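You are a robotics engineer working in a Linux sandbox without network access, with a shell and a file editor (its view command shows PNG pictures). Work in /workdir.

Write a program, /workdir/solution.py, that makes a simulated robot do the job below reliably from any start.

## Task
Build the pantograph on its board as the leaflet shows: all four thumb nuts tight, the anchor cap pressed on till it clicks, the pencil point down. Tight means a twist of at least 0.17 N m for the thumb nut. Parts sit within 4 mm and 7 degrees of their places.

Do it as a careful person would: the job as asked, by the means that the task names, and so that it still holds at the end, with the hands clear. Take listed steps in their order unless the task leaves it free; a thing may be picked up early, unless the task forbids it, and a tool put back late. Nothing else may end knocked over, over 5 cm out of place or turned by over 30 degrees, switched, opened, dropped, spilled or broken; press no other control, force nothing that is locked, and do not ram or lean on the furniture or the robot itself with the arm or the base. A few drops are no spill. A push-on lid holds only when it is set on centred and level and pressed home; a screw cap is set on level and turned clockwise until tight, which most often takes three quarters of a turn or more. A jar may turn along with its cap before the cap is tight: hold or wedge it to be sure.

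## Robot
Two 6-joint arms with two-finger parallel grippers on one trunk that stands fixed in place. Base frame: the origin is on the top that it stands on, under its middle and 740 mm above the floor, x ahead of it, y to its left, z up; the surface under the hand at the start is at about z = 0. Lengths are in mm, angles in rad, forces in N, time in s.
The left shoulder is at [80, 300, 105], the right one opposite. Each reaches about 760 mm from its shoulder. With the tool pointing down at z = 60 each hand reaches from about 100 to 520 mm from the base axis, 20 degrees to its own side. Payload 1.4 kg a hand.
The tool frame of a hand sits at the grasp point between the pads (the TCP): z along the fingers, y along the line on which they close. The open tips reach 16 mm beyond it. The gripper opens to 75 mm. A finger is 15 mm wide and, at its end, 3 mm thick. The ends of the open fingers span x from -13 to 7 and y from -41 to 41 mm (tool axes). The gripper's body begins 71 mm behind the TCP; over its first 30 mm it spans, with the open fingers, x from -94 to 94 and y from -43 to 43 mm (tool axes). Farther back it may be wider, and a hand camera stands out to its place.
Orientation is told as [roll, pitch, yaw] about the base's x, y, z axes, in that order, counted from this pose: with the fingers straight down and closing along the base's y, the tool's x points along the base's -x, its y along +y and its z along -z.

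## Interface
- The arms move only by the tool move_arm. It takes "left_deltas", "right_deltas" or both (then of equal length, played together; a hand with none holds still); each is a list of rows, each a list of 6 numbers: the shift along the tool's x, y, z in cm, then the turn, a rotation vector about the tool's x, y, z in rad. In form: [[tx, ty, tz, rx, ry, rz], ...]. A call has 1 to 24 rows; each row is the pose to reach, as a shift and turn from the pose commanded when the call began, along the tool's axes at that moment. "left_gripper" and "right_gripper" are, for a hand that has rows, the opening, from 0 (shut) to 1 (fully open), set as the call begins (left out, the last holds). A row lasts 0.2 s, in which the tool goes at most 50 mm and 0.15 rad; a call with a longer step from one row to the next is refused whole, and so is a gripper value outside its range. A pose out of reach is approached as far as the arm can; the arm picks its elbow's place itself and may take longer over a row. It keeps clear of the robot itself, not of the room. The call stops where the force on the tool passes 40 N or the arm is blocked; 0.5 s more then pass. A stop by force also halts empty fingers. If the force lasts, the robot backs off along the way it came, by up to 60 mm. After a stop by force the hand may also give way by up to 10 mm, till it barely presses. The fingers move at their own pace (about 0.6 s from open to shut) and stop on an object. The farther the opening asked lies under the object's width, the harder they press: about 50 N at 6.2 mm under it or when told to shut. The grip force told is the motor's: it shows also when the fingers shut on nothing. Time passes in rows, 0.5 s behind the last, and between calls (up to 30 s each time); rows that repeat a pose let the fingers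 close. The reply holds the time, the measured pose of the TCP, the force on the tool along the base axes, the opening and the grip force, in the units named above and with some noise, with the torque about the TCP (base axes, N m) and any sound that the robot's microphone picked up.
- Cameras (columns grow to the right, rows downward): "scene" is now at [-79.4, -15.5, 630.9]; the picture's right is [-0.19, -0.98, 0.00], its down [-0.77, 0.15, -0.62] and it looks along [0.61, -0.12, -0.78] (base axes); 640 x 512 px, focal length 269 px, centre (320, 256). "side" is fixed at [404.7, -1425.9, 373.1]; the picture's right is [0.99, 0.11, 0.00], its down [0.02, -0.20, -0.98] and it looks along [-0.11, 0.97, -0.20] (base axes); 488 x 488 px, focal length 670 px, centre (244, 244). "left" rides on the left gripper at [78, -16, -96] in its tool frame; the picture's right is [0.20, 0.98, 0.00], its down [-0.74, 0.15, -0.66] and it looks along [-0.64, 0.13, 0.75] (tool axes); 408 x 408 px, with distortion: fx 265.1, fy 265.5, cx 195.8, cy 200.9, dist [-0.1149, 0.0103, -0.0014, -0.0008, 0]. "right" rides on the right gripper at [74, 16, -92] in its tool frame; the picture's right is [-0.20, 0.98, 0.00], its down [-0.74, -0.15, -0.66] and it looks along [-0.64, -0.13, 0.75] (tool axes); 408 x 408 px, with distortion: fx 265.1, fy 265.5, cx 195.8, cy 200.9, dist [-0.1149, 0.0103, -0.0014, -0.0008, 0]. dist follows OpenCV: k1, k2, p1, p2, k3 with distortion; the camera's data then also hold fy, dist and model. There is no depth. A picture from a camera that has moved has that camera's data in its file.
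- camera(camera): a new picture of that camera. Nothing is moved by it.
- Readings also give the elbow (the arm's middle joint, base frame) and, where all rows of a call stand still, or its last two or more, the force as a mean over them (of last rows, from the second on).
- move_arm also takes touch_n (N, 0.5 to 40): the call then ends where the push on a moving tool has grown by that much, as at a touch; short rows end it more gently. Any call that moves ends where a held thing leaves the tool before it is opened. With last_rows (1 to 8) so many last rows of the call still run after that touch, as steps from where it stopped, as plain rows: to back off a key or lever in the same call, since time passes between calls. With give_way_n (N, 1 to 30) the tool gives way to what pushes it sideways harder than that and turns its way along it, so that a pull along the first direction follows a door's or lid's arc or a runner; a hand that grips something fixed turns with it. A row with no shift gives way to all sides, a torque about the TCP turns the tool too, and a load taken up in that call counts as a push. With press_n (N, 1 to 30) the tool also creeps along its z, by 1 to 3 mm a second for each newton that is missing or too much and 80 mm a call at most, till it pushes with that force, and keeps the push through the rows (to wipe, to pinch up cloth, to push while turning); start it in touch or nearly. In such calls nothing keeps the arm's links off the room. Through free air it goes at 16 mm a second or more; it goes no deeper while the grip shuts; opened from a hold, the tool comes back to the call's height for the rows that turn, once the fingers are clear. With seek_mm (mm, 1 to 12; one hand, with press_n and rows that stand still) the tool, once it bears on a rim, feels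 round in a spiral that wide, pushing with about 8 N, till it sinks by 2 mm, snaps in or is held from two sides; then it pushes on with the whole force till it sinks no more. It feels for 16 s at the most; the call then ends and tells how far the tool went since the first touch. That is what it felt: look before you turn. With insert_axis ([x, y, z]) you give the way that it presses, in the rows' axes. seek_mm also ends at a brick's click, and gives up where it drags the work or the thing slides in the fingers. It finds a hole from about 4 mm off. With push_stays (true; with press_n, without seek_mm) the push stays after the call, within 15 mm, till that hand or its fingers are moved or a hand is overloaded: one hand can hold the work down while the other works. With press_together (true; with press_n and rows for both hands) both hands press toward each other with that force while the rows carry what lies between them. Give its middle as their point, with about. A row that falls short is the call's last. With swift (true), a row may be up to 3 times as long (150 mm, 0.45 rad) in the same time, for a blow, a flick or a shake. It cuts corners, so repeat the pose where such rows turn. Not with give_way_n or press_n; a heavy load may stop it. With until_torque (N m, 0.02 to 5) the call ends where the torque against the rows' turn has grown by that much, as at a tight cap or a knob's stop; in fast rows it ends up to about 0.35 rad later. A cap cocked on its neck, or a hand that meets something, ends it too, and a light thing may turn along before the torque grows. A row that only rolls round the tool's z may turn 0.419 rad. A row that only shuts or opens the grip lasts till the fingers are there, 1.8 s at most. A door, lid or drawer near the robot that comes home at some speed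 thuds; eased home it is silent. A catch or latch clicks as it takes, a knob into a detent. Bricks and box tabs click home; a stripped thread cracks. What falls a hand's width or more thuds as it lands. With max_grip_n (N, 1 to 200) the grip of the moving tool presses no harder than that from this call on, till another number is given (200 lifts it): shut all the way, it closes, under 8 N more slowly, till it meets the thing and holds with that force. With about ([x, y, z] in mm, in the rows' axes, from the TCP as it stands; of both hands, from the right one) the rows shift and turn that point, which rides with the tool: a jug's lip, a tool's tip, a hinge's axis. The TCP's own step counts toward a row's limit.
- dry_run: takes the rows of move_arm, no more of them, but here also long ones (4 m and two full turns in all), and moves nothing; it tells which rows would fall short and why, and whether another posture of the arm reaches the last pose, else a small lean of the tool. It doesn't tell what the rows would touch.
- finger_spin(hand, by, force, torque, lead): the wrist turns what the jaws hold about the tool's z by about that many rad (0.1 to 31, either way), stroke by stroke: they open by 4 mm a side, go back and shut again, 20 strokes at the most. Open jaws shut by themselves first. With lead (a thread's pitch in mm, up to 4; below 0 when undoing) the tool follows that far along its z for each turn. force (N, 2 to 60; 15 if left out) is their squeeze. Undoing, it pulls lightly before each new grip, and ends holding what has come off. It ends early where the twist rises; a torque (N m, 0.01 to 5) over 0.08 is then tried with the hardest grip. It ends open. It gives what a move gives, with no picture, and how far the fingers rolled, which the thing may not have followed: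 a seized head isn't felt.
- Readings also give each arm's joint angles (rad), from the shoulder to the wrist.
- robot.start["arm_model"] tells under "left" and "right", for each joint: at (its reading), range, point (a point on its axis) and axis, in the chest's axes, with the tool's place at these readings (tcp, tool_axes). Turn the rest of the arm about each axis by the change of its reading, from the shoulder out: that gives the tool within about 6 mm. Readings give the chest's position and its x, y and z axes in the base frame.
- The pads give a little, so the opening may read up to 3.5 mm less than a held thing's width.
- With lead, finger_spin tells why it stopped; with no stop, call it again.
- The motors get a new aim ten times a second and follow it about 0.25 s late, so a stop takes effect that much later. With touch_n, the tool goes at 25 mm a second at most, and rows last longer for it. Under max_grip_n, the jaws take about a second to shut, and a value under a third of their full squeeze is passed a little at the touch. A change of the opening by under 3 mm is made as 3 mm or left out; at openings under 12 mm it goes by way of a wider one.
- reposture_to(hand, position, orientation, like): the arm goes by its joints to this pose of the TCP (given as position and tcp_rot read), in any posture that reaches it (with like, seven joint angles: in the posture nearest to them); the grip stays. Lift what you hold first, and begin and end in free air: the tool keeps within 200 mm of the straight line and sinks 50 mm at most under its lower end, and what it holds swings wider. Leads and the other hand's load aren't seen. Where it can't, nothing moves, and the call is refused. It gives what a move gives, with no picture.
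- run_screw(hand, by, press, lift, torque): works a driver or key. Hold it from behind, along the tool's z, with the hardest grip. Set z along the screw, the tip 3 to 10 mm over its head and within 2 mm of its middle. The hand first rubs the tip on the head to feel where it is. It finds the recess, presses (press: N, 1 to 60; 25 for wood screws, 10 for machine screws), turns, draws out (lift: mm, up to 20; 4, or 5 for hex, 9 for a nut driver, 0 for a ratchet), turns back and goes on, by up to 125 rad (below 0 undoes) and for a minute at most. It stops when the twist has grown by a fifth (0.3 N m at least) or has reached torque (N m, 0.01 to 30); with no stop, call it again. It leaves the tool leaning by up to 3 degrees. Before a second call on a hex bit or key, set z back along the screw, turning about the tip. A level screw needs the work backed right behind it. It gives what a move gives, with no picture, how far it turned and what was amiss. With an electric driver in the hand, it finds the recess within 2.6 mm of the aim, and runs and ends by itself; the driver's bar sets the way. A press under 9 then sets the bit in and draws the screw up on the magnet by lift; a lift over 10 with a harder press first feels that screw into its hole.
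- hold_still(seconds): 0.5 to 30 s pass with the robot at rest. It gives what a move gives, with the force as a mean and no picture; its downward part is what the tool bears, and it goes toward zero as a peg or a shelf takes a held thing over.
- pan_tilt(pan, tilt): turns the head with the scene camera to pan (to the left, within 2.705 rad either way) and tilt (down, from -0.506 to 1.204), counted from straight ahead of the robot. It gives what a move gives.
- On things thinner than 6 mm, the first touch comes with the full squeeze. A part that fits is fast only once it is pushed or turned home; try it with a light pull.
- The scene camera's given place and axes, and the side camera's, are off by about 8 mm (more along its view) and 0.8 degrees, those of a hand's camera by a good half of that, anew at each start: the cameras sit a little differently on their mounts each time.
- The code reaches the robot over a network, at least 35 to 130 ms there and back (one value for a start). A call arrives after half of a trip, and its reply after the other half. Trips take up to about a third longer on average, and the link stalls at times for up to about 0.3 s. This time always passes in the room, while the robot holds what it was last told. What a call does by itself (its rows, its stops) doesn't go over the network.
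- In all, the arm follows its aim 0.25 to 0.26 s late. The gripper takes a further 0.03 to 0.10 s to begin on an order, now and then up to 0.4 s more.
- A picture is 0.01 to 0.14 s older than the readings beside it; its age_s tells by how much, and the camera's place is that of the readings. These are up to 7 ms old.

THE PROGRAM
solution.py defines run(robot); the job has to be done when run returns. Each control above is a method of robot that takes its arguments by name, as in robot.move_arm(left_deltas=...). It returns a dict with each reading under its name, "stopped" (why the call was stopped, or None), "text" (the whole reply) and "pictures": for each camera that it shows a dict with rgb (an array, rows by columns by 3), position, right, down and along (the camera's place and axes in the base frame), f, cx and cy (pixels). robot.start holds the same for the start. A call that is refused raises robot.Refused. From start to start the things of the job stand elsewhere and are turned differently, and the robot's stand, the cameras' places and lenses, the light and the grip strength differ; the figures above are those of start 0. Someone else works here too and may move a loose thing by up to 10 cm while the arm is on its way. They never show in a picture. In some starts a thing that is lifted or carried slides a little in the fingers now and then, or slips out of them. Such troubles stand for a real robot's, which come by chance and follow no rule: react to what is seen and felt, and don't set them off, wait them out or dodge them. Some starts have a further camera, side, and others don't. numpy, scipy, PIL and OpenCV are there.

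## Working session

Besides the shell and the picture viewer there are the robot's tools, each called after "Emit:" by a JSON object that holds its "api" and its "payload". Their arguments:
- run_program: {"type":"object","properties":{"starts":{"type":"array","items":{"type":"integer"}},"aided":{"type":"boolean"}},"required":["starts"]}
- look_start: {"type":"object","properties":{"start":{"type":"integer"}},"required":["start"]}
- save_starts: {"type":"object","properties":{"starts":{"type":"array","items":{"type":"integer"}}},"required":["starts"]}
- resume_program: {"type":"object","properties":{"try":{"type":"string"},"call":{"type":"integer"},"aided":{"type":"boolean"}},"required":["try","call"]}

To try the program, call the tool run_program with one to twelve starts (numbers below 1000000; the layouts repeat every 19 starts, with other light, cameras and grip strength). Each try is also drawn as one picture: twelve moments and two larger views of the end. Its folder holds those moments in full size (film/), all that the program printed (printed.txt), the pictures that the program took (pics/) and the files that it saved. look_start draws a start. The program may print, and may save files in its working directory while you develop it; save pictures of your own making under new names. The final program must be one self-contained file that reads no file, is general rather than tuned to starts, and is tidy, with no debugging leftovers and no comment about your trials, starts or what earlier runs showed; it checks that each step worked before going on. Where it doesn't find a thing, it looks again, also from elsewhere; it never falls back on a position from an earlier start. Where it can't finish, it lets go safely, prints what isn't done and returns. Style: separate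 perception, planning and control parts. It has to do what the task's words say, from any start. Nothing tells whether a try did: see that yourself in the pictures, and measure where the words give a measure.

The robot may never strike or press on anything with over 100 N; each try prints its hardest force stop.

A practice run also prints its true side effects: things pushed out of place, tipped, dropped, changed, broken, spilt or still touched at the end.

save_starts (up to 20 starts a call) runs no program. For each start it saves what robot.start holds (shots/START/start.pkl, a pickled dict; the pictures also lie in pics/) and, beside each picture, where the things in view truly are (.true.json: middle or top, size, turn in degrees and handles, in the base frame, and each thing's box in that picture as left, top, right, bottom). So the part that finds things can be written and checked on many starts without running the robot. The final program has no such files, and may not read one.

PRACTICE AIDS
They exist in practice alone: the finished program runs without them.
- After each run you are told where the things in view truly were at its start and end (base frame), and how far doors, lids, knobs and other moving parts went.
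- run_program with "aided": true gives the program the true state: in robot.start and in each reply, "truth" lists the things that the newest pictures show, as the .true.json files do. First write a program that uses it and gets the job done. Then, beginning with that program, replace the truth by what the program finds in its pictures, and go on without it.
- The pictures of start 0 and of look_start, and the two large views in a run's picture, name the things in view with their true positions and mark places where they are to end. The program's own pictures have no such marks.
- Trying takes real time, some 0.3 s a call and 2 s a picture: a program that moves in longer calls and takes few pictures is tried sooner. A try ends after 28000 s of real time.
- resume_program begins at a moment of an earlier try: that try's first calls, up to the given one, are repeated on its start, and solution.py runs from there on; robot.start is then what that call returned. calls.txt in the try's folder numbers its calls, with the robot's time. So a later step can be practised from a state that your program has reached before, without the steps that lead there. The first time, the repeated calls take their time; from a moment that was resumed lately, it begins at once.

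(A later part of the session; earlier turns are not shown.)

```bash
cd /workdir && cat src/e_finding.py
```

```text
# ======================================================================================================
# Perception: the height of things, and finding them by their colours
# ======================================================================================================

class Terrain:
    """The height of all that stands on the table, but for some bodies, on a grid."""
    CORNER, CELL, SHAPE = np.array([-300.0, -900.0]), 1.5, np.array([760, 1200])
    REACHES = (1.5, 4.5, 9.0, 18.0)
    DEPTHS = {'pine pocket': 5.0, 'walnut pocket': BOARD_TOP - POCKET_FLOOR}

    def __init__(self, world, spared=()):
        self.heights = np.zeros(self.SHAPE, np.float32)
        for body in world.bodies:
            if body.known and body not in spared and not any(body.rides_on(arm) for arm in world.arms.values()):
                for solid in body.solids:
                    self.add(solid, world.pose(body))
        sizes = [2 * round(reach / self.CELL) + 1 for reach in self.REACHES]
        self.widened = [cv2.dilate(self.heights, cv2.getStructuringElement(cv2.MORPH_ELLIPSE, (size, size))).ravel()
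                        for size in sizes]

    def add(self, solid, pose):
        depth = self.DEPTHS.get(MATERIALS[solid.material])
        corners = (carry(pose, solid.vertices)[:, :2] - self.CORNER) / self.CELL
        low, high = np.clip([corners.min(0), corners.max(0) + 2], 0, self.SHAPE).astype(int)
        if (solid.flat and not depth) or (high <= low).any():
            return
        inside = np.zeros(high - low, np.uint8)
        cv2.fillConvexPoly(inside, cv2.convexHull(((corners - low)[:, ::-1] * 8).round().astype(np.int32)), 1, shift=3)
        cells = np.argwhere(inside) + low
        planes = solid.planes @ inverse(pose)
        planes = planes[planes[:, 2] > 0.1]
        tops = (-((cells * self.CELL + self.CORNER) @ planes[:, :2].T + planes[:, 3]) / planes[:, 2]).min(1)
        self.heights[tuple(cells.T)] = tops - depth if depth else np.maximum(self.heights[tuple(cells.T)], tops)

    def cells(self, points):
        rows, columns = (((points[..., k] - self.CORNER[k]) / self.CELL + 0.5).astype(np.int32).clip(0, self.SHAPE[k] - 1)
                         for k in (0, 1))
        return rows * int(self.SHAPE[1]) + columns

    def under(self, points):
        return self.heights.ravel()[self.cells(points)]

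    def gap(self, poses, points, enough):
        """For each pose, about how near these points that ride with it come to anything, up to enough."""
        gaps = []
        for batch in np.array_split(poses.astype(np.float32), len(poses) // 200 + 1):
            placed = (batch[:, :3, :3] @ points.T.astype(np.float32) + batch[:, :3, 3:]).transpose(0, 2, 1)
            cells = self.cells(placed)
            gaps.append(np.min([np.maximum((placed[..., 2] - widened[cells]).min(1), inner)
                                for inner, widened in zip((-np.inf,) + self.REACHES, self.widened) if inner < enough], 0))
        return np.minimum(np.concatenate(gaps), enough)


# The tones that the materials have from above, against the table, and how much they vary. Sheen makes them
# lighter and paler at once.
COLOURS = {'table': ((-0.1, 0, 0), (0.3, 0.035, 0.045)), 'paper': ((0.4, 0, 0), (0.2, 0.035, 0.045)),
           'walnut': ((-0.55, 0.275, 0.23), (0.22, 0.04, 0.055)), 'pine': ((-0.1, 0.125, 0.22), (0.32, 0.028, 0.05)),
           'beech': ((-0.25, 0.215, 0.29), (0.3, 0.034, 0.045)), 'brass': ((-0.65, 0.27, 0.78), (0.4, 0.09, 0.2)),
           'black': ((-1.35, 0.08, 0.09), (0.33, 0.09, 0.13)), 'red': ((-0.9, 0.78, 0.15), (0.37, 0.18, 0.15)),
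           'blue': ((-0.6, -0.45, -0.35), (0.4, 0.18, 0.13))}
WHITENING = np.linalg.cholesky(np.linalg.inv([[1, -0.35, -0.3], [-0.35, 1, 0.65], [-0.3, 0.65, 1]]))
LOOK_ALIKES = {'red': ['ring'], 'black': ['walnut pocket', 'gripper']}


class Colours:
    """Tells for each pixel of a view how much it looks like each material, from -0.5 to 1."""

    def __init__(self, view):
        self.view, world = view, view.world
        self.blocked = view.hidden | view.cover([body for body in world.bodies if body.known and body.name in
                                                 ('stand', 'leaflet')], 2) | self.arms()
        tones = view.tones - self.grey()
        self.distances = {name: self.distance(tones - mean, sigma) for name, (mean, sigma) in COLOURS.items()}

    def distance(self, difference, sigma):
        """How unlike a material the pixels are. A channel that is clipped may truly be as much brighter as suits it."""
        misfit, axes = difference / sigma @ WHITENING, TONE_OF_RGB.T / sigma @ WHITENING
        some = self.view.clipped.any(-1)
        least, free, more = misfit[some], self.view.clipped[some], np.zeros((some.sum(), 3))
        for k in [0, 1, 2] * 6:
            more[:, k] = np.maximum(more[:, k] - (least + more @ axes) @ axes[k] / (axes[k] @ axes[k]), 0) * free[:, k]
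        misfit[some] += more @ axes
        return np.square(misfit).sum(-1) / 2 + np.log(sigma).sum()

    def arms(self):
        view, mask = self.view, np.zeros(self.view.image.shape[:2], np.uint8)
        for hand, arm in view.world.arms.items():
            if not view.camera.rides_on(arm):
                balls = [(*place_of(pose), radius) for pose, radius in zip(links(hand, arm.joints), (45, 42, 55, 50, 50))]
                balls += [(*carry(arm.tool(), (0, 0, -95)), 105), (*carry(arm.tool(), (0, 0, 0)), 48)]
                for ball in np.vstack([np.linspace(a, b, 10) for a, b in zip(balls, balls[1:])]):
                    point = carry(inverse(view.world.pose(view.camera)), ball[:3])
                    if point[2] > max(ball[3], 0.4 * np.linalg.norm(point)):
                        radius = view.focal[0] * ball[3] * np.linalg.norm(point) ** 0.5 / point[2] ** 1.5
                        cv2.circle(mask, view.project(point).round().astype(int).tolist(), int(radius), 1, -1)
        return mask > 0

    def grey(self):
        """The tone that the table has in this picture, judged from the surfaces that are known."""
        view = self.view
        pixels = np.argwhere(~self.blocked[::8, ::8]) * 8
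        rays = view.rays(pixels[:, ::-1].astype(float))
        depth, _, material = view.cast(rays, view.placed())
        x, y, _ = carry(view.world.pose(view.camera), rays * depth[:, None]).T
        far = 450 if all(body.known for body in view.world.bodies if 'board' in body.name) else 165
        names = np.array(MATERIALS)[material]
        sure = np.isin(names, ('walnut', 'pine')) | ((names == 'table') & (x > 0) & (x < far) & (np.abs(y) < 420))
        if sure.sum() < 20:
            names[:], sure[:] = 'table', True
        index = tuple(pixels[sure].T)
        greys, true = view.tones[index] - [COLOURS[name][0] for name in names[sure]], ~view.clipped[index].any(-1)
        return np.r_[np.median(greys[:, 0]), np.median(greys[true | (true.sum() < 10), 1:], 0)]

    def evidence(self, *names):
        own, other = (np.min([distance for name, distance in self.distances.items() if (name in names) == wanted], 0)
                      for wanted in (True, False))
        return np.where(self.blocked, 0, np.clip((other - own) / 1.5, -0.5, 1)).astype(np.float32)

    def unexplained(self, part):
        """The evidence for each of a part's colours, less what other known things account for. The socket is always
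        left in for a bar, since it tells which one that is."""
        found = {}
        for colour in part.kind.colours:
            others = [body for body in self.view.world.bodies if body.known and body is not part
                      and not (colour == 'brass' and part.kind.is_bar and body.name == 'socket bar')]
            alike = [MATERIALS.index(name) for name in [colour] + LOOK_ALIKES.get(colour, [])]
            evidence = self.evidence(colour)
            unsure = {'brass': self.view.glare, 'beech': self.view.clipped.any(-1)}.get(colour, False)
            evidence[unsure & (evidence < 0)] = 0
            found[colour] = np.where(self.view.cover(others, 2, alike), np.minimum(evidence, -0.1), evidence)
        return found


def likeness(view, evidence, part, pose):
    """How well the part, in a pose from the camera, covers its colours in the view and nothing else: 1 at best, and
    not a number where the view cannot tell."""
    reach = 2 * int(6 * view.focal[0] / max(np.linalg.norm(place_of(pose)), 100)) + 1
    whole, scores = view.silhouette([(solid, pose) for solid in part.solids], 0), []
    if whole.sum() < 8:
        return np.nan
    rays = view.rays(np.argwhere(whole)[:, ::-1].astype(float))
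    depth, _, material = view.cast(rays, [(part, pose)])
    free = view.cast(rays, view.placed(but=part))[0] > depth - 3
    for colour, image in evidence.items():
        own, mask = material == MATERIALS.index(colour), np.zeros(whole.shape, np.uint8)
        mask[whole] = own
        values = image[whole][own & free]
        if np.count_nonzero(values) > max(8, 0.3 * own.sum()):
            close = image[cv2.dilate(mask, np.ones((reach, reach))) > 0]
            scores.append(values.sum() / max(np.maximum(close, 0).sum(), np.abs(values).sum()))
    return np.mean(scores) if scores else np.nan


def end_patches(part):
    """Spots on a bar near its two ends, spots beyond them, and spots where a socket would stand."""
    half = part.solids[0].vertices[:, 0].max()
    spots = (5, BAR_THICKNESS, half - 35), (5, BAR_THICKNESS, half + 30), (8, SOCKET_TOP - 3, half - BAR_WIDTH / 2)
    return np.array([ring(radius, z, 8, (side * x, 0)) for radius, z, x in spots for side in (-1, 1)])


def ends_seen(view, evidence, part, pose):
    """Tells bars apart by their length and their socket: for each end patch, 1 if the view agrees, -1 if not, and 0 if
    it cannot tell."""
    if not part.kind.is_bar:
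        return np.ones(6)
    pixels = view.project(carry(pose, end_patches(part)))
    wood, brass = (evidence[colour][view.index(pixels)] * view.inside(pixels) for colour in ('beech', 'brass'))
    values = np.r_[np.where(brass > 0, brass, wood)[:2], wood[2:4], brass[4:]]
    wanted = np.array([1, 1, -1, -1, -1, 1 if part.name == 'socket bar' else -1])
    there, absent = values.mean(1) > 0.4, values.mean(1) < np.where(wanted > 0, -0.25, 0)
    return np.where((values != 0).all(1), (1 * there - absent) * wanted, 0)


def plausibility(view, evidence, part, pose):
    """The likeness, less for a bar whose ends are not seen, and none for one that is another bar."""
    ends = ends_seen(view, evidence, part, pose)
    return likeness(view, evidence, part, pose) * (0.6 + 0.4 * ends.mean()) * (ends.min() >= 0)


def face_seen(view, nut, pose):
    """Tells a nut's faces apart: the flat one is evenly lit, the one with the collar is not. From -1 to 1 as the view
    disagrees or agrees with the pose; 0 if it cannot tell."""
    facing = unit(place_of(inverse(pose)) - nut.kind.middle)[2]
    points = np.vstack([ring(radius, NUT_HEIGHT if facing > 0 else NUT_COLLAR - 1.5) for radius in range(5, 10)])
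    spots, others = carry(pose, points), view.placed(but=nut)
    pixels = view.project(spots)
    free = view.shows(pixels) & (view.cast(unit(spots), others)[0] > np.linalg.norm(spots, axis=1) - 1)
    if abs(facing) < 0.5 or free.mean() < 0.95 or view.glare[view.index(pixels)].mean() > 0.3:
        return 0.0
    soft = cv2.GaussianBlur(view.tones[..., 0], (0, 0), 0.8)
    lightness = cv2.remap(soft, pixels[None].astype(np.float32), None, cv2.INTER_LINEAR)[0]
    smooth = np.c_[points[:, :2], np.ones(len(points)), np.hypot(*points[:, :2].T)]
    unevenness = np.std(lightness - smooth @ np.linalg.lstsq(smooth, lightness, rcond=None)[0])
    return -np.sign(facing) * np.clip(np.log(unevenness / 0.05 + 1e-3), -1, 1)


def sightings(view, evidence, footprint, height, yaws, cell, count):
    """Lays the evidence flat at a height and gives the best (score, pose) matches of a convex footprint in it."""
    grid = np.stack([*np.meshgrid(np.arange(-40, 660, cell), np.arange(-620, 700, cell), indexing='ij')], -1)
    points = carry(inverse(view.world.pose(view.camera)) @ shift(0, 0, height), np.pad(grid, ((0, 0), (0, 0), (0, 1))))
    pixels = np.where(points[..., 2:] > 0.3 * np.linalg.norm(points, axis=-1, keepdims=True), view.project(points), -9)
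    flat = cv2.remap(evidence, pixels.astype(np.float32), None, cv2.INTER_LINEAR)
    rim = int(np.ceil(9 / cell))
    half = int(np.linalg.norm(footprint[:, :2], axis=1).max() / cell) + rim + 3
    scores = []
    for yaw in yaws:
        shape = np.zeros((2 * half + 1,) * 2, np.uint8)
        corners = (carry(turn(Z * yaw), footprint)[:, 1::-1] / cell + half) * 8
        cv2.fillConvexPoly(shape, cv2.convexHull(corners.round().astype(np.int32)), 1, shift=3)
        inner, outer = (cv2.dilate(shape, cv2.getStructuringElement(cv2.MORPH_ELLIPSE, (2 * k + 1,) * 2)) for k in (1, 1 + rim))
        inside, around = (cv2.filter2D(image, -1, mask / mask.sum(), borderType=cv2.BORDER_CONSTANT)
                          for image, mask in ((flat, shape), (np.maximum(flat, 0), outer - inner)))
        scores.append(inside - 0.8 * around)
    reachable = np.min([apart(grid, arm_base(hand)) for hand in HANDS], 0) < 560
    score, which, found = np.where(reachable, np.max(scores, 0), -1), np.argmax(scores, 0), []
    for _ in range(count):
        best = np.unravel_index(score.argmax(), score.shape)
        pose = shift(*grid[best], height) @ turn(Z * yaws[which[best]])
        found.append((score[best], pose))
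        score[(np.abs((grid - grid[best]) @ pose[:2, :2]) < np.maximum(0.8 * np.ptp(footprint[:, :2], axis=0), 20)).all(-1)] = -1
    return found


def part_sightings(view, evidence, part, count):
    """The (score, pose) pairs of where a view shows something like the part; each lies on the ray to its middle."""
    kind = part.kind
    footprint = carry(kind.lying(turn(Y * kind.rests[0] * DEG)), kind.solids[0].vertices)
    long = np.ptp(footprint[:, 0]) > 40
    found = sightings(view, np.max(list(evidence.values()), 0), footprint * [1, 0.9, 1] if long else footprint * 0.8,
                      25, np.arange(0, 180, 4 if long else 180) * DEG, 2.5, count)
    return [(score, pose) for score, pose in found if score > (0.12 if long else 0.2)]


def attitudes(kind, yaw):
    """The ways that a part may lie, the usual ones first, each with whether that is a flat and steady one."""
    if kind.is_bar:
        return [(turn(Z * (yaw + half)), steady) for steady in (True, False) for half in (0, np.pi)[:3 - kind.turns]]
    if 0 not in kind.rests:
        return [(turn(Z * (yaw + half)) @ turn(Y * 90 * DEG), steady) for steady in (True, False) for half in (0, np.pi)]
    ways = [(turn(Y * tilt * DEG) @ turn(Z * yaw * DEG), True) for tilt in kind.rests if tilt != 90
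            for yaw in ((0, 20, 40) if kind.turns else (0,))]
    leaning = [(90, 12, True), (25, 6, False), (52, 8, False), (120, 8, False)]
    return ways + [(turn(Z * 2 * np.pi * k / count) @ turn(Y * tilt * DEG), steady)
                   for tilt, count, steady in leaning for k in range(count)]


def resting_poses(terrain, kind, eye, sighting, attitude):
    """The poses with this attitude, borne by the terrain, whose middle lies on the ray from the eye to a sighting.
    A bar that fits nowhere is taken to lie where it fits best."""
    lying, ray, ways = kind.lying(attitude), place_of(sighting) - eye, []
    least_borne, most_blocked = (0.04, 0.03) if kind.is_bar else (0.3, 0.45)
    around = terrain.under(place_of(sighting) + np.vstack([ring(radius, 0) for radius in range(0, 49, 8)]))
    for level in np.unique(around[around < 60].round()):
        x, y, _ = eye + ray * (level + carry(lying, kind.middle)[2] - eye[2]) / ray[2]
        pose = shift(x, y, level) @ lying
        skin = carry(pose, kind.skin)
        heights = terrain.under(skin) - level
        borne, blocked = np.mean(np.abs(heights[skin[:, 2] < level + 1.5]) < 1.5), np.mean(heights > 1.5)
        ways.append((max(least_borne - borne, blocked - most_blocked), pose))
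    ways.sort(key=lambda way: way[0])
    return [pose for rank, (misfit, pose) in enumerate(ways) if misfit < 0 or (kind.is_bar and ways[0][0] >= 0 and rank < 2)]


def sliding(pose, distance, angle, lift=0.02, tilt=1e-4, point=(0, 0, 0)):
    """The covariance, in a body's own axes, of its moving about on a level top."""
    axes = adjoint(shift(*point) @ inverse(pose) @ shift(*place_of(pose)))
    return axes @ spread(distance, distance, lift, tilt, tilt, angle) @ axes.T


class Guess:
    """A way that a part may lie, with its pose counted from a nearby body, and how well views bear it out."""

    def __init__(self, world, part, near, pose, steady):
        self.part, self.near, self.steady, self.scores, self.ends = part, near, steady, [], np.zeros(6)
        self.first = self.pose = inverse(world.pose(near)) @ pose
        self.covariance = self.doubt(pose)

    def doubt(self, pose):
        kind = self.part.kind
        return sliding(pose, *((5, 0.05) if kind.is_bar else (3, 0.25)),
                       *((0.4, 0.005) if self.steady else (4, 0.1) if kind.is_bar else (2, 0.2)), kind.middle)

    @property
    def score(self):
        standing = self.part.kind.is_pivot and tilt_of(self.first) < 0.1
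        lifted = abs(carry(self.pose, self.part.kind.middle)[2] - carry(self.first, self.part.kind.middle)[2])
        return (np.mean(self.scores) + self.steady * (0.06 - 0.02 * np.clip(lifted - 1.5, 0, 5)) + 0.06 * standing
                - 0.5 * (self.ends.min() < 0))

    def test(self, view, evidence):
        """Fits the guess to one more view and scores its outline and its colours; False if it is not in view."""
        frame, covariance = view.pose_of(self.near), self.covariance + spread(*[0.6] * 3, *[0.005] * 3)
        fit = track(view, self.part, frame @ self.pose, covariance)
        if fit.information is None:
            return False
        self.pose = inverse(frame) @ fit.pose
        self.covariance = np.linalg.inv(np.linalg.inv(covariance) + 0.5 * fit.information)
        self.ends += ends_seen(view, evidence, self.part, fit.pose)
        self.scores.append(0.5 * (fit.quality + np.nan_to_num(likeness(view, evidence, self.part, fit.pose), nan=0.4)))
        if self.part.name == 'thumb nut':
            self.scores[-1] += 0.15 * min(face_seen(view, self.part, fit.pose), 0)
        self.dev = getattr(self, 'dev', []) + [(round(fit.quality, 2), round(float(2 * self.scores[-1] - fit.quality), 2))]  # DEV
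        return True

    def settled(self):
        """The fitted pose; for a steady one, with the height and the tilt that it must have."""
        if not self.steady:
            return self.pose
        before, after = (carry(pose, self.part.kind.middle) for pose in (self.first, self.pose))
        return shift(*(after - before)[:2]) @ about(before, turn(Z * yaw_of(self.pose @ inverse(self.first)))) @ self.first
```

```bash
cd /workdir && cat src/f_bench.py; cat dev/u5.py; cat dev/lib.py
```

```text
# ======================================================================================================
# Perception: keeping track of the things on the table
# ======================================================================================================

PART_NAMES = ('pencil', 'socket bar', 'plain long bar', *['short bar'] * 2, 'tracer pivot', *['black pivot'] * 3,
              *['thumb nut'] * 4, 'anchor cap')
FACING_ROBOT = np.arange(-130, -49, 4) * DEG


class Bench:
    """The robot's two hands and all that it knows of the table. seated holds the parts that are built in, and
    astray tells that a board is no longer where it is thought to be."""

    def __init__(self, robot):
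        self.robot, self.world = robot, World()
        add = self.world.add
        self.hands = [Hand(robot, self.world, name) for name in HANDS]
        for hand, other in zip(self.hands, self.hands[::-1]):
            hand.other = other
        self.head = add('head', [], None, np.eye(4))
        self.head_camera = add('camera', [], self.head, np.eye(4), spread(6, 6, 11, 0.01, 0.01, 0.01))
        self.stand, self.leaflet = add('stand', stand_solids(), None, np.eye(4)), add('leaflet', leaflet_solids())
        self.board = add('pantograph board', board_solids())
        self.rack, self.tray = add('bar board', rack_solids()), add('pivot board', tray_solids())
        self.boards = [self.board, self.rack, self.tray]
        self.parts = [add(name, KINDS[name].solids) for name in PART_NAMES]
        self.seated, self.astray, self.view = [], False, None

    def pose(self, body):
        return self.world.pose(body)

    def middle(self, part):
        return carry(self.pose(part), part.kind.middle)

    def loose(self):
        return [part for part in self.parts if part not in self.seated and all(part is not hand.held for hand in self.hands)]

    def board_near(self, place):
        return min(self.boards, key=lambda board: apart(place_of(board.pose), place))

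    def forget(self, body):
        self.world.put(body, None, None, np.zeros((6, 6)))

    def unsettle(self, body, distance, angle):
        self.world.doubt(body, sliding(self.pose(body), distance, angle))

    def lay(self, part, pose, covariance):
        """Starts the estimate of a loose part, counted from the board that it lies on, if any."""
        under = [board for board in self.boards
                 if (np.abs(place_of(inverse(self.pose(board)) @ pose)) < board.solids[0].vertices.max(0))[:2].all()]
        parent = under[0] if under else None
        self.world.put(part, parent, inverse(self.pose(parent)) @ pose, covariance)

    def gripped(self, hand, part, grip):
        """The part is now between the jaws, which have centred it and laid their faces against it."""
        world = self.world
        world.hand_over(part, hand.model)
        hand.held = part
        say('in hand', twist_of(part.pose @ grip) * [1, 1, 1, 1e3, 1e3, 1e3])  # DEV
        axes = adjoint(grip @ shift(0, 0, 8))
        world.doubt(part, axes @ spread(0.4, 2, 0.3, 0.04, 0.01, 0.04) @ axes.T)
        world.doubt(part, spread(0, 0, 0, 0, 0, 0.2 * part.kind.is_pivot))
        trust = np.diag([0, 1 / 0.2 ** 2, 0, 1 / 0.006 ** 2, 0, part.kind.is_bar / 0.006 ** 2])
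        back = np.linalg.inv(axes)
        world.fuse(hand.model, part, inverse(grip), back.T @ trust @ back, np.zeros((6, 6)))

    # Measuring things that are about where they are thought to be

    def fit(self, body, extra=0.0, whole=False):
        """Fits a body to the newest view; extra is more doubt about its pose."""
        pose, matrix = self.world.between(self.view.camera, body)
        covariance = matrix @ self.world.covariance @ matrix.T + extra
        fit = track(self.view, body, pose, covariance, whole)
        log_fit(self.view, body, pose, covariance, fit)  # DEV
        return fit

    def measure(self, body, extra=None, least=0.0):
        """Takes a good fit into the estimate. Where the body is not where it should be, tries with extra doubt."""
        fit, camera = self.fit(body), self.view.camera
        if extra is not None and fit.expected > 12 and fit.quality < 0.7:
            first, second = self.fit(body, whole=True), self.fit(body, extra, whole=True)
            gain, rise = second.quality - first.quality, (self.pose(camera) @ (second.pose - first.pose))[2, 3]
            fair = gain > 0.2 and second.quality > 0.72 and rise < 2
            if second.good and second.support > first.support + 6 and (fair or gain > 0.45):
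                say('MOVED', body.name, twist_of(inverse(first.pose) @ second.pose) * [1, 1, 1, 1e3, 1e3, 1e3])  # DEV
                self.world.doubt(body, extra)
                floor = spread(*[0.5] * 3, *[0.003] * 3) + self.depth_doubt(body, second.pose)
                self.world.fuse(camera, body, second.seen, second.information, floor)
                fit = self.fit(body)
        if fit.good and fit.quality > least:
            floor = spread(*[0.05] * 3, *[2e-4] * 3) if body in self.boards else spread(*[0.2] * 3, *[0.005] * 3)
            self.world.fuse(camera, body, fit.seen, fit.information, floor + self.depth_doubt(body, fit.pose))
        return fit

    def depth_doubt(self, body, pose):
        """A part's size in the picture tells little of its distance, as glare and shade shift its edges by a pixel."""
        ray = place_of(inverse(pose)) - body.solids[0].middle
        error = np.r_[ray * np.linalg.norm(ray) / (self.view.focal[0] * body.solids[0].radius), 0, 0, 0]
        return np.outer(error, error) * (body.name in KINDS)

    def look(self, hand, part=None, extra=None):
        """Takes a picture with the hand's camera, measures the boards and what is built, and gives the part's fit."""
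        reply = self.robot.camera(camera=hand.name)
        hand.listen(reply)
        view = self.view = View(self.world, hand.camera, reply['pictures'][hand.name])
        if hand.held is None and hand.width > 12 and hand.finger_looks < 6:
            hand.finger_looks += 1
            for finger in hand.fingers:
                self.measure(finger)
            view.mask_fingers()

        def distance(body):
            return np.linalg.norm(place_of(view.pose_of(body)))

        for board in sorted(self.boards, key=distance):
            if distance(board) < 420:
                self.follow_board(board)
        for other in self.seated:
            if other is not part and distance(other) < 240:
                self.measure(other)
        fit = part and self.measure(part, extra)
        log_look(self, hand)  # DEV
        return fit

    def follow_board(self, board):
        for distance, angle in ((6, 0.04), (20, 0.08)):
            fit = self.measure(board, sliding(self.pose(board), distance, angle))
            if fit.support > 0.3 * fit.expected - 5:
                return
        if not self.astray:
            self.astray = True
            raise Setback(f'the {board.name} is no longer where it was')

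    # Finding things

    def survey(self, pan=0.0):
        """Takes a picture from the head, and finds in it the boards and parts that are not where they were."""
        self.robot.pan_tilt(pan=pan, tilt=1.0)
        picture = self.robot.camera(camera='scene')['pictures']['scene']
        self.head.pose = camera_pose(picture)
        self.view = View(self.world, self.head_camera, picture)
        self.find_boards()
        if all(board.known for board in self.boards):
            self.find_parts()
        log_look(self, None)  # DEV

    def find_boards(self):
        view, lost = self.view, [board for board in self.boards if not (board.known and self.measure(board).good)]
        if not lost:
            return
        colours = Colours(view)

        def matches(board, woods, top, count):
            found = sightings(view, colours.evidence(*woods), board.solids[0].vertices, top, FACING_ROBOT, 6, count)
            return [pose @ shift(0, 0, -top) for score, pose in found if score > 0.25]

        walnut, pine = matches(self.board, ['walnut'], BOARD_TOP, 1), matches(self.rack, ['pine', 'beech'], PINE_TOP, 2)
        if self.rack.known:
            pine.sort(key=lambda pose: apart(place_of(pose), place_of(self.rack.pose)))
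        else:
            beech, back = colours.evidence('beech'), inverse(self.pose(view.camera))
            pine.sort(key=lambda pose: -beech[view.silhouette([(self.rack.solids[0], back @ pose)], 0)].mean())
        for board, pose in [*zip([self.board], walnut), *zip([self.rack, self.tray], pine if len(pine) == 2 else [])]:
            if board in lost:
                self.world.put(board, None, pose, sliding(pose, 7, 0.04))
                self.measure(board)
        if self.board.known and not self.leaflet.known:
            pose = self.board.pose @ shift(25, 160, 0)
            self.world.put(self.leaflet, None, pose, spread(40, 22, 0.1, 1e-3, 1e-3, 0.06))
            fit = max((self.fit(self.leaflet) for _ in range(4)), key=lambda fit: fit.support)
            self.leaflet.pose = self.pose(view.camera) @ fit.pose if fit.quality > 0.3 else pose

    def find_parts(self, but=None):
        """Forgets the loose parts that the newest view does not show in their places, and seeks those that are lost."""
        colours, loose = Colours(self.view), [part for part in self.loose() if part is not but]
        terrain = Terrain(self.world, loose)
        for part in loose:
            if part.known and plausibility(self.view, colours.unexplained(part), part, self.view.pose_of(part)) < 0.1:
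                self.forget(part)
        for part in loose:
            if not part.known:
                self.find(part, colours.unexplained(part), terrain)

    def find(self, part, evidence, terrain):
        """Lays a part where it best fits the newest view, lying in its usual way; a place far from its board counts less."""
        def score(pose):
            return plausibility(self.view, evidence, part, inverse(self.pose(self.view.camera)) @ pose)

        poses = [pose for _, sighting in part_sightings(self.view, evidence, part, 3)
                 for pose, _ in self.ways_to_lie(terrain, part, sighting, 2 if part.name == 'socket bar' else 1)]
        ways = [(np.nan_to_num(score(pose)) * np.interp(apart(place_of(pose), self.home(part)), (350, 600), (1, 0.15)), pose)
                for pose in poses]
        ways += [(max(0.3, 3 * np.nan_to_num(score(pose), nan=1)), pose) for pose in self.in_tube(part)]
        best, pose = max(ways, key=lambda way: way[0], default=(0, None))
        say('found', part.name, '%.2f' % best, pose is not None and (place_of(pose), tilt_of(pose) / DEG))  # DEV
        if best > 0.15:
            self.lay(part, pose, sliding(pose, 4, 0.05))

    def home(self, part):
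        return place_of((self.rack if part.kind.is_bar else self.tray).pose)

    def shows(self, part, least=0.2):
        """Whether the newest view has the part's colours where the part should be, or cannot tell."""
        return not likeness(self.view, Colours(self.view).unexplained(part), part, self.view.pose_of(part)) < least

    def in_tube(self, part):
        return [self.pose(self.tray) @ shift(*TUBE_SITE, TUBE_FLOOR)] if part.name == 'pencil' else []

    def ways_to_lie(self, terrain, part, sighting, most=None):
        eye = place_of(self.pose(self.view.camera))
        return [(pose, steady) for attitude, steady in attitudes(part.kind, yaw_of(sighting))[:most]
                for pose in resting_poses(terrain, part.kind, eye, sighting, attitude)]

    def sight(self, part, place):
        """Where the newest view shows something like the part, as near to a place as may be."""
        found = part_sightings(self.view, Colours(self.view).unexplained(part), part, 4)
        return max(found, key=lambda pair: pair[0] - apart(place_of(pair[1]), place) / 80, default=(0, None))[1]

    def guesses(self, part, sighting):
        """The ways that the part may lie at a sighting."""
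        near = self.board_near(place_of(sighting))
        ways = self.ways_to_lie(Terrain(self.world, self.loose()), part, sighting)
        ways += [(pose, False) for pose in self.in_tube(part) if apart(place_of(pose), place_of(sighting)) < 70]
        self.lay(part, sighting, sliding(sighting, 4, 0.05))
        return [Guess(self.world, part, near, pose, steady) for pose, steady in ways]

    def weed(self, guesses, count):
        """Tests guesses against the newest view and keeps the best."""
        evidence = Colours(self.view).unexplained(guesses[0].part) if guesses else None
        return sorted((guess for guess in guesses if guess.test(self.view, evidence)), key=lambda guess: -guess.score)[:count]

    def adopt(self, guess):
        """Takes a guess for the truth; another part that was thought to be there is not."""
        part, pose = guess.part, self.pose(guess.near) @ guess.settled()
        self.lay(part, pose, guess.doubt(pose))
        self.measure(part, least=0.7)
        for other in self.loose():
            if other is not part and other.known and apart(self.middle(other), self.middle(part)) < 17:
                self.forget(other)
from lib import *
run='048_start210'; L=looks(run); ims=[]
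for c,ref in((1138,1144),(1141,1144),(1144,1144),(1146,1146),(1156,1156),(1168,1178),(1170,1178),(1178,1178),(1180,1180),(1196,1204),(1198,1204),(1204,1204),(1206,1206),(1225,1230),(1227,1230)):
    if c not in L: c=min(L,key=lambda k:abs(k-c))
    if ref not in L: ref=min([k for k in L if k>=ref])
    W,v=rebuild(L[c]); P=[p for nm,p,_ in L[ref]['bodies'] if nm=='anchor cap'][0]; p=inverse(W.pose(v.camera))@P
    m=v.project(carry(p,[0,0,9])); top=v.project(carry(p,[0,0,18])); x,y=m.round().astype(int)
    im=np.pad(picture_of(L[c])['rgb'][...,::-1],((45,45),(45,45),(0,0)))[max(y,0):y+90,max(x,0):x+90]
    im=cv2.resize(im,(360,360),interpolation=cv2.INTER_CUBIC); cv2.arrowedLine(im,(180,180),tuple(((top-m)*4+180).astype(int).tolist()),(0,0,255),1)
    ims.append(label(im,str(c)))
grid(ims,5)
import glob,pickle,sys,time
for f in sorted(glob.glob('/workdir/src/[a-y]_*.py')): exec(compile(open(f).read(),f,'exec'))
np.set_printoptions(precision=2,suppress=True,linewidth=200)
def cam_pose(c):
    T=shift(*c['position']);R=np.array([c['right'],c['down'],c['along']]).T;u,_,vt=np.linalg.svd(R);T[:3,:3]=u@vt;return T
def draw(view,items,scale=2,rot=True,gamma=.8):
    im=(255*(((view.image-10)/255).clip(0,1))**gamma).astype(np.uint8)[...,::-1]
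    im=cv2.resize(im,None,fx=scale,fy=scale,interpolation=cv2.INTER_CUBIC)
    for body,pose in items:
        o=Outline(view,body,pose)
        if len(o.points)<1: continue
        seen,found,off,n=o.measure(pose,2);px=o.trace(pose)[0]
        for p,s,f,d in zip(px,seen,found,off):
            if s: cv2.circle(im,tuple((((p+.5)*scale-.5)*8).round().astype(int).tolist()),8,(0,255,0) if f and abs(d)<.9 else (0,0,255),-1,shift=3)
    return im[::-1,::-1].copy() if rot and im.shape[0]==im.shape[1] else im
def grid(ims,cols,out='/workdir/tmp/s.png'):
    H=max(i.shape[0] for i in ims);W=max(i.shape[1] for i in ims);rows=(len(ims)+cols-1)//cols
    S=np.zeros((rows*H,cols*W,3),np.uint8)
    for k,i in enumerate(ims): S[k//cols*H:k//cols*H+i.shape[0],k%cols*W:k%cols*W+i.shape[1]]=i
    cv2.imwrite(out,S)
def label(im,t): cv2.putText(im,t,(3,13),0,.45,(0,0,255),1);return im
class ShapeStats:
    """per-solid shift and stretch (mm at the solid's rim) that the pictures ask for; the pose per picture is free within cov"""
    def __init__(s): s.d={}
    def add(s,view,body,pose,cov,reach=3,key=None,skip_resting=True):
        o=Outline(view,body,pose)
        if len(o.points)<6: return
        seen,found,off,n=o.measure(pose,reach);M=np.einsum('ni,nij->nj',n,o.motion(pose));ns=len(body.solids)
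        A=np.zeros((len(off),ns*6))
        for i,so in enumerate(o.dev[0]):
            k=body.solids.index(so);half=np.maximum(np.ptp(so.vertices,axis=0)/2,1e-3)
            A[i,6*k:6*k+3]=M[i,:3];A[i,6*k+3:6*k+6]=M[i,:3]*(o.points[i]-so.middle)/half
            if so.flat: A[i,6*k+2]=A[i,6*k+5]=0
        ok=found&~(o.dev[1]&skip_resting)
        s.d.setdefault(key or body.name,(body,[]))[1].append((A[ok],M[ok],off[ok],cov))
    def report(s):
        for name,(body,L) in s.d.items():
            x=np.zeros(L[0][0].shape[1]);ps=[np.zeros(6) for _ in L]
            for sc in(2,1,.7,.5,.5):
                H=np.eye(len(x))*4;g=np.zeros(len(x));rs=[];st=[]
                for (A,M,off,cov),p in zip(L,ps):
                    r=off-A@x-M@p;w=1/(1+(r/sc)**2)/.5**2;rs.append(r)
                    Hi=np.linalg.inv(M.T@(M*w[:,None])+np.linalg.inv(cov+np.eye(6)*1e-10));Bm=A.T@(M*w[:,None])
                    H+=A.T@(A*w[:,None])-Bm@Hi@Bm.T;g+=A.T@(w*off)-Bm@Hi@(M.T@(w*off));st.append((Hi,w))
                x=np.linalg.solve(H,g);ps=[Hi@(M.T@(w*(off-A@x))) for (A,M,off,cov),(Hi,w) in zip(L,st)]
            AA=np.vstack([l[0] for l in L]);r=np.concatenate(rs);print(name,len(L),'pictures')
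            for k,so in enumerate(body.solids):
                m=np.abs(AA[:,6*k:6*k+3]).sum(1)>0
                if m.sum()>10: print('  ',k,MATERIALS[so.material],so.middle.round(1),'n',m.sum(),'shift',x[6*k:6*k+3],'grow',x[6*k+3:6*k+6],'mad %.2f'%np.median(np.abs(r[m])))
exec(compile(open('/workdir/dev/hooks.py').read(),'hooks','exec'))
import json
def load_state(path): return _load(path)
def _load(path):
    u=_U(open(path,'rb'));u.robot=None;return u.load()[0]
def load_pic(run,call,cam):
    f=glob.glob(f'/workdir/runs/{run}/pics/*{call:03d}_{cam}.png')[0];p=json.load(open(f[:-4]+'.json'));p['rgb']=cv2.imread(f)[...,::-1].copy();return p
_PICS={}
def looks(run): return {l['call']:dict(l,run=run) for l in pickle.load(open(f'/workdir/runs/{run}/looks.pkl','rb'))}
def picture_of(l):
    if l['run'] not in _PICS:
        _PICS[l['run']]={}
        for f in sorted(glob.glob(f"/workdir/runs/{l['run']}/pics/*.json")):
            j=json.load(open(f))
            if 'position' in j: _PICS[l['run']][tuple(j['position']),j.get('age_s'),tuple(j['along'])]=f[:-5]+'.png'
    i=l['info'];return dict(i,rgb=cv2.imread(_PICS[l['run']][tuple(np.array(i['position']).tolist()),i.get('age_s'),tuple(np.array(i['along']).tolist())])[...,::-1].copy())
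def solids_for(name,k,state):
    if name=='finger': state['f']=-state.get('f',-1);return finger_solids(state['f'])
    if name in KINDS: return KINDS[name].solids
    f={'palm':palm_solids,'pantograph board':board_solids,'bar board':rack_solids,'pivot board':tray_solids,'stand':stand_solids,'leaflet':leaflet_solids}.get(name)
    return f() if f else []
_SOL={}
def rebuild(l):
    W=World();st={}
    for k,(n,p,par) in enumerate(l['bodies']):
        if (n,k) not in _SOL: _SOL[n,k]=solids_for(n,k,st)
        W.add(n,_SOL[n,k],None,p)
    for b,(n,p,par) in zip(W.bodies,l['bodies']):
        if par is not None and p is not None: b.parent=W.bodies[par];b.pose=inverse(l['bodies'][par][1])@p
    return W,View(W,W.bodies[l['cam']],picture_of(l))
def bench_of(l,W=None):
    """a Bench for one recorded look; with W (an earlier one's bench) only the camera, fingers and boards are moved"""
    if W is None:
        W,v=rebuild(l);B=object.__new__(Bench);B.world=W;n=lambda s:[b for b in W.bodies if b.name==s][0]
        B.board,B.rack,B.tray,B.stand,B.leaflet=map(n,('pantograph board','bar board','pivot board','stand','leaflet'));B.boards=[B.board,B.rack,B.tray]
        B.parts=[b for b in W.bodies if b.name in KINDS];B.seated=[p for p in B.parts if p.parent is B.board];B.hands=[];B.view=v;return B
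    B=W
    for b,(n,p,par) in zip(B.world.bodies,l['bodies']):
        if n not in KINDS and p is not None: b.pose=inverse(B.world.pose(b.parent))@p
    B.view=View(B.world,B.world.bodies[l['cam']],picture_of(l));return B
```

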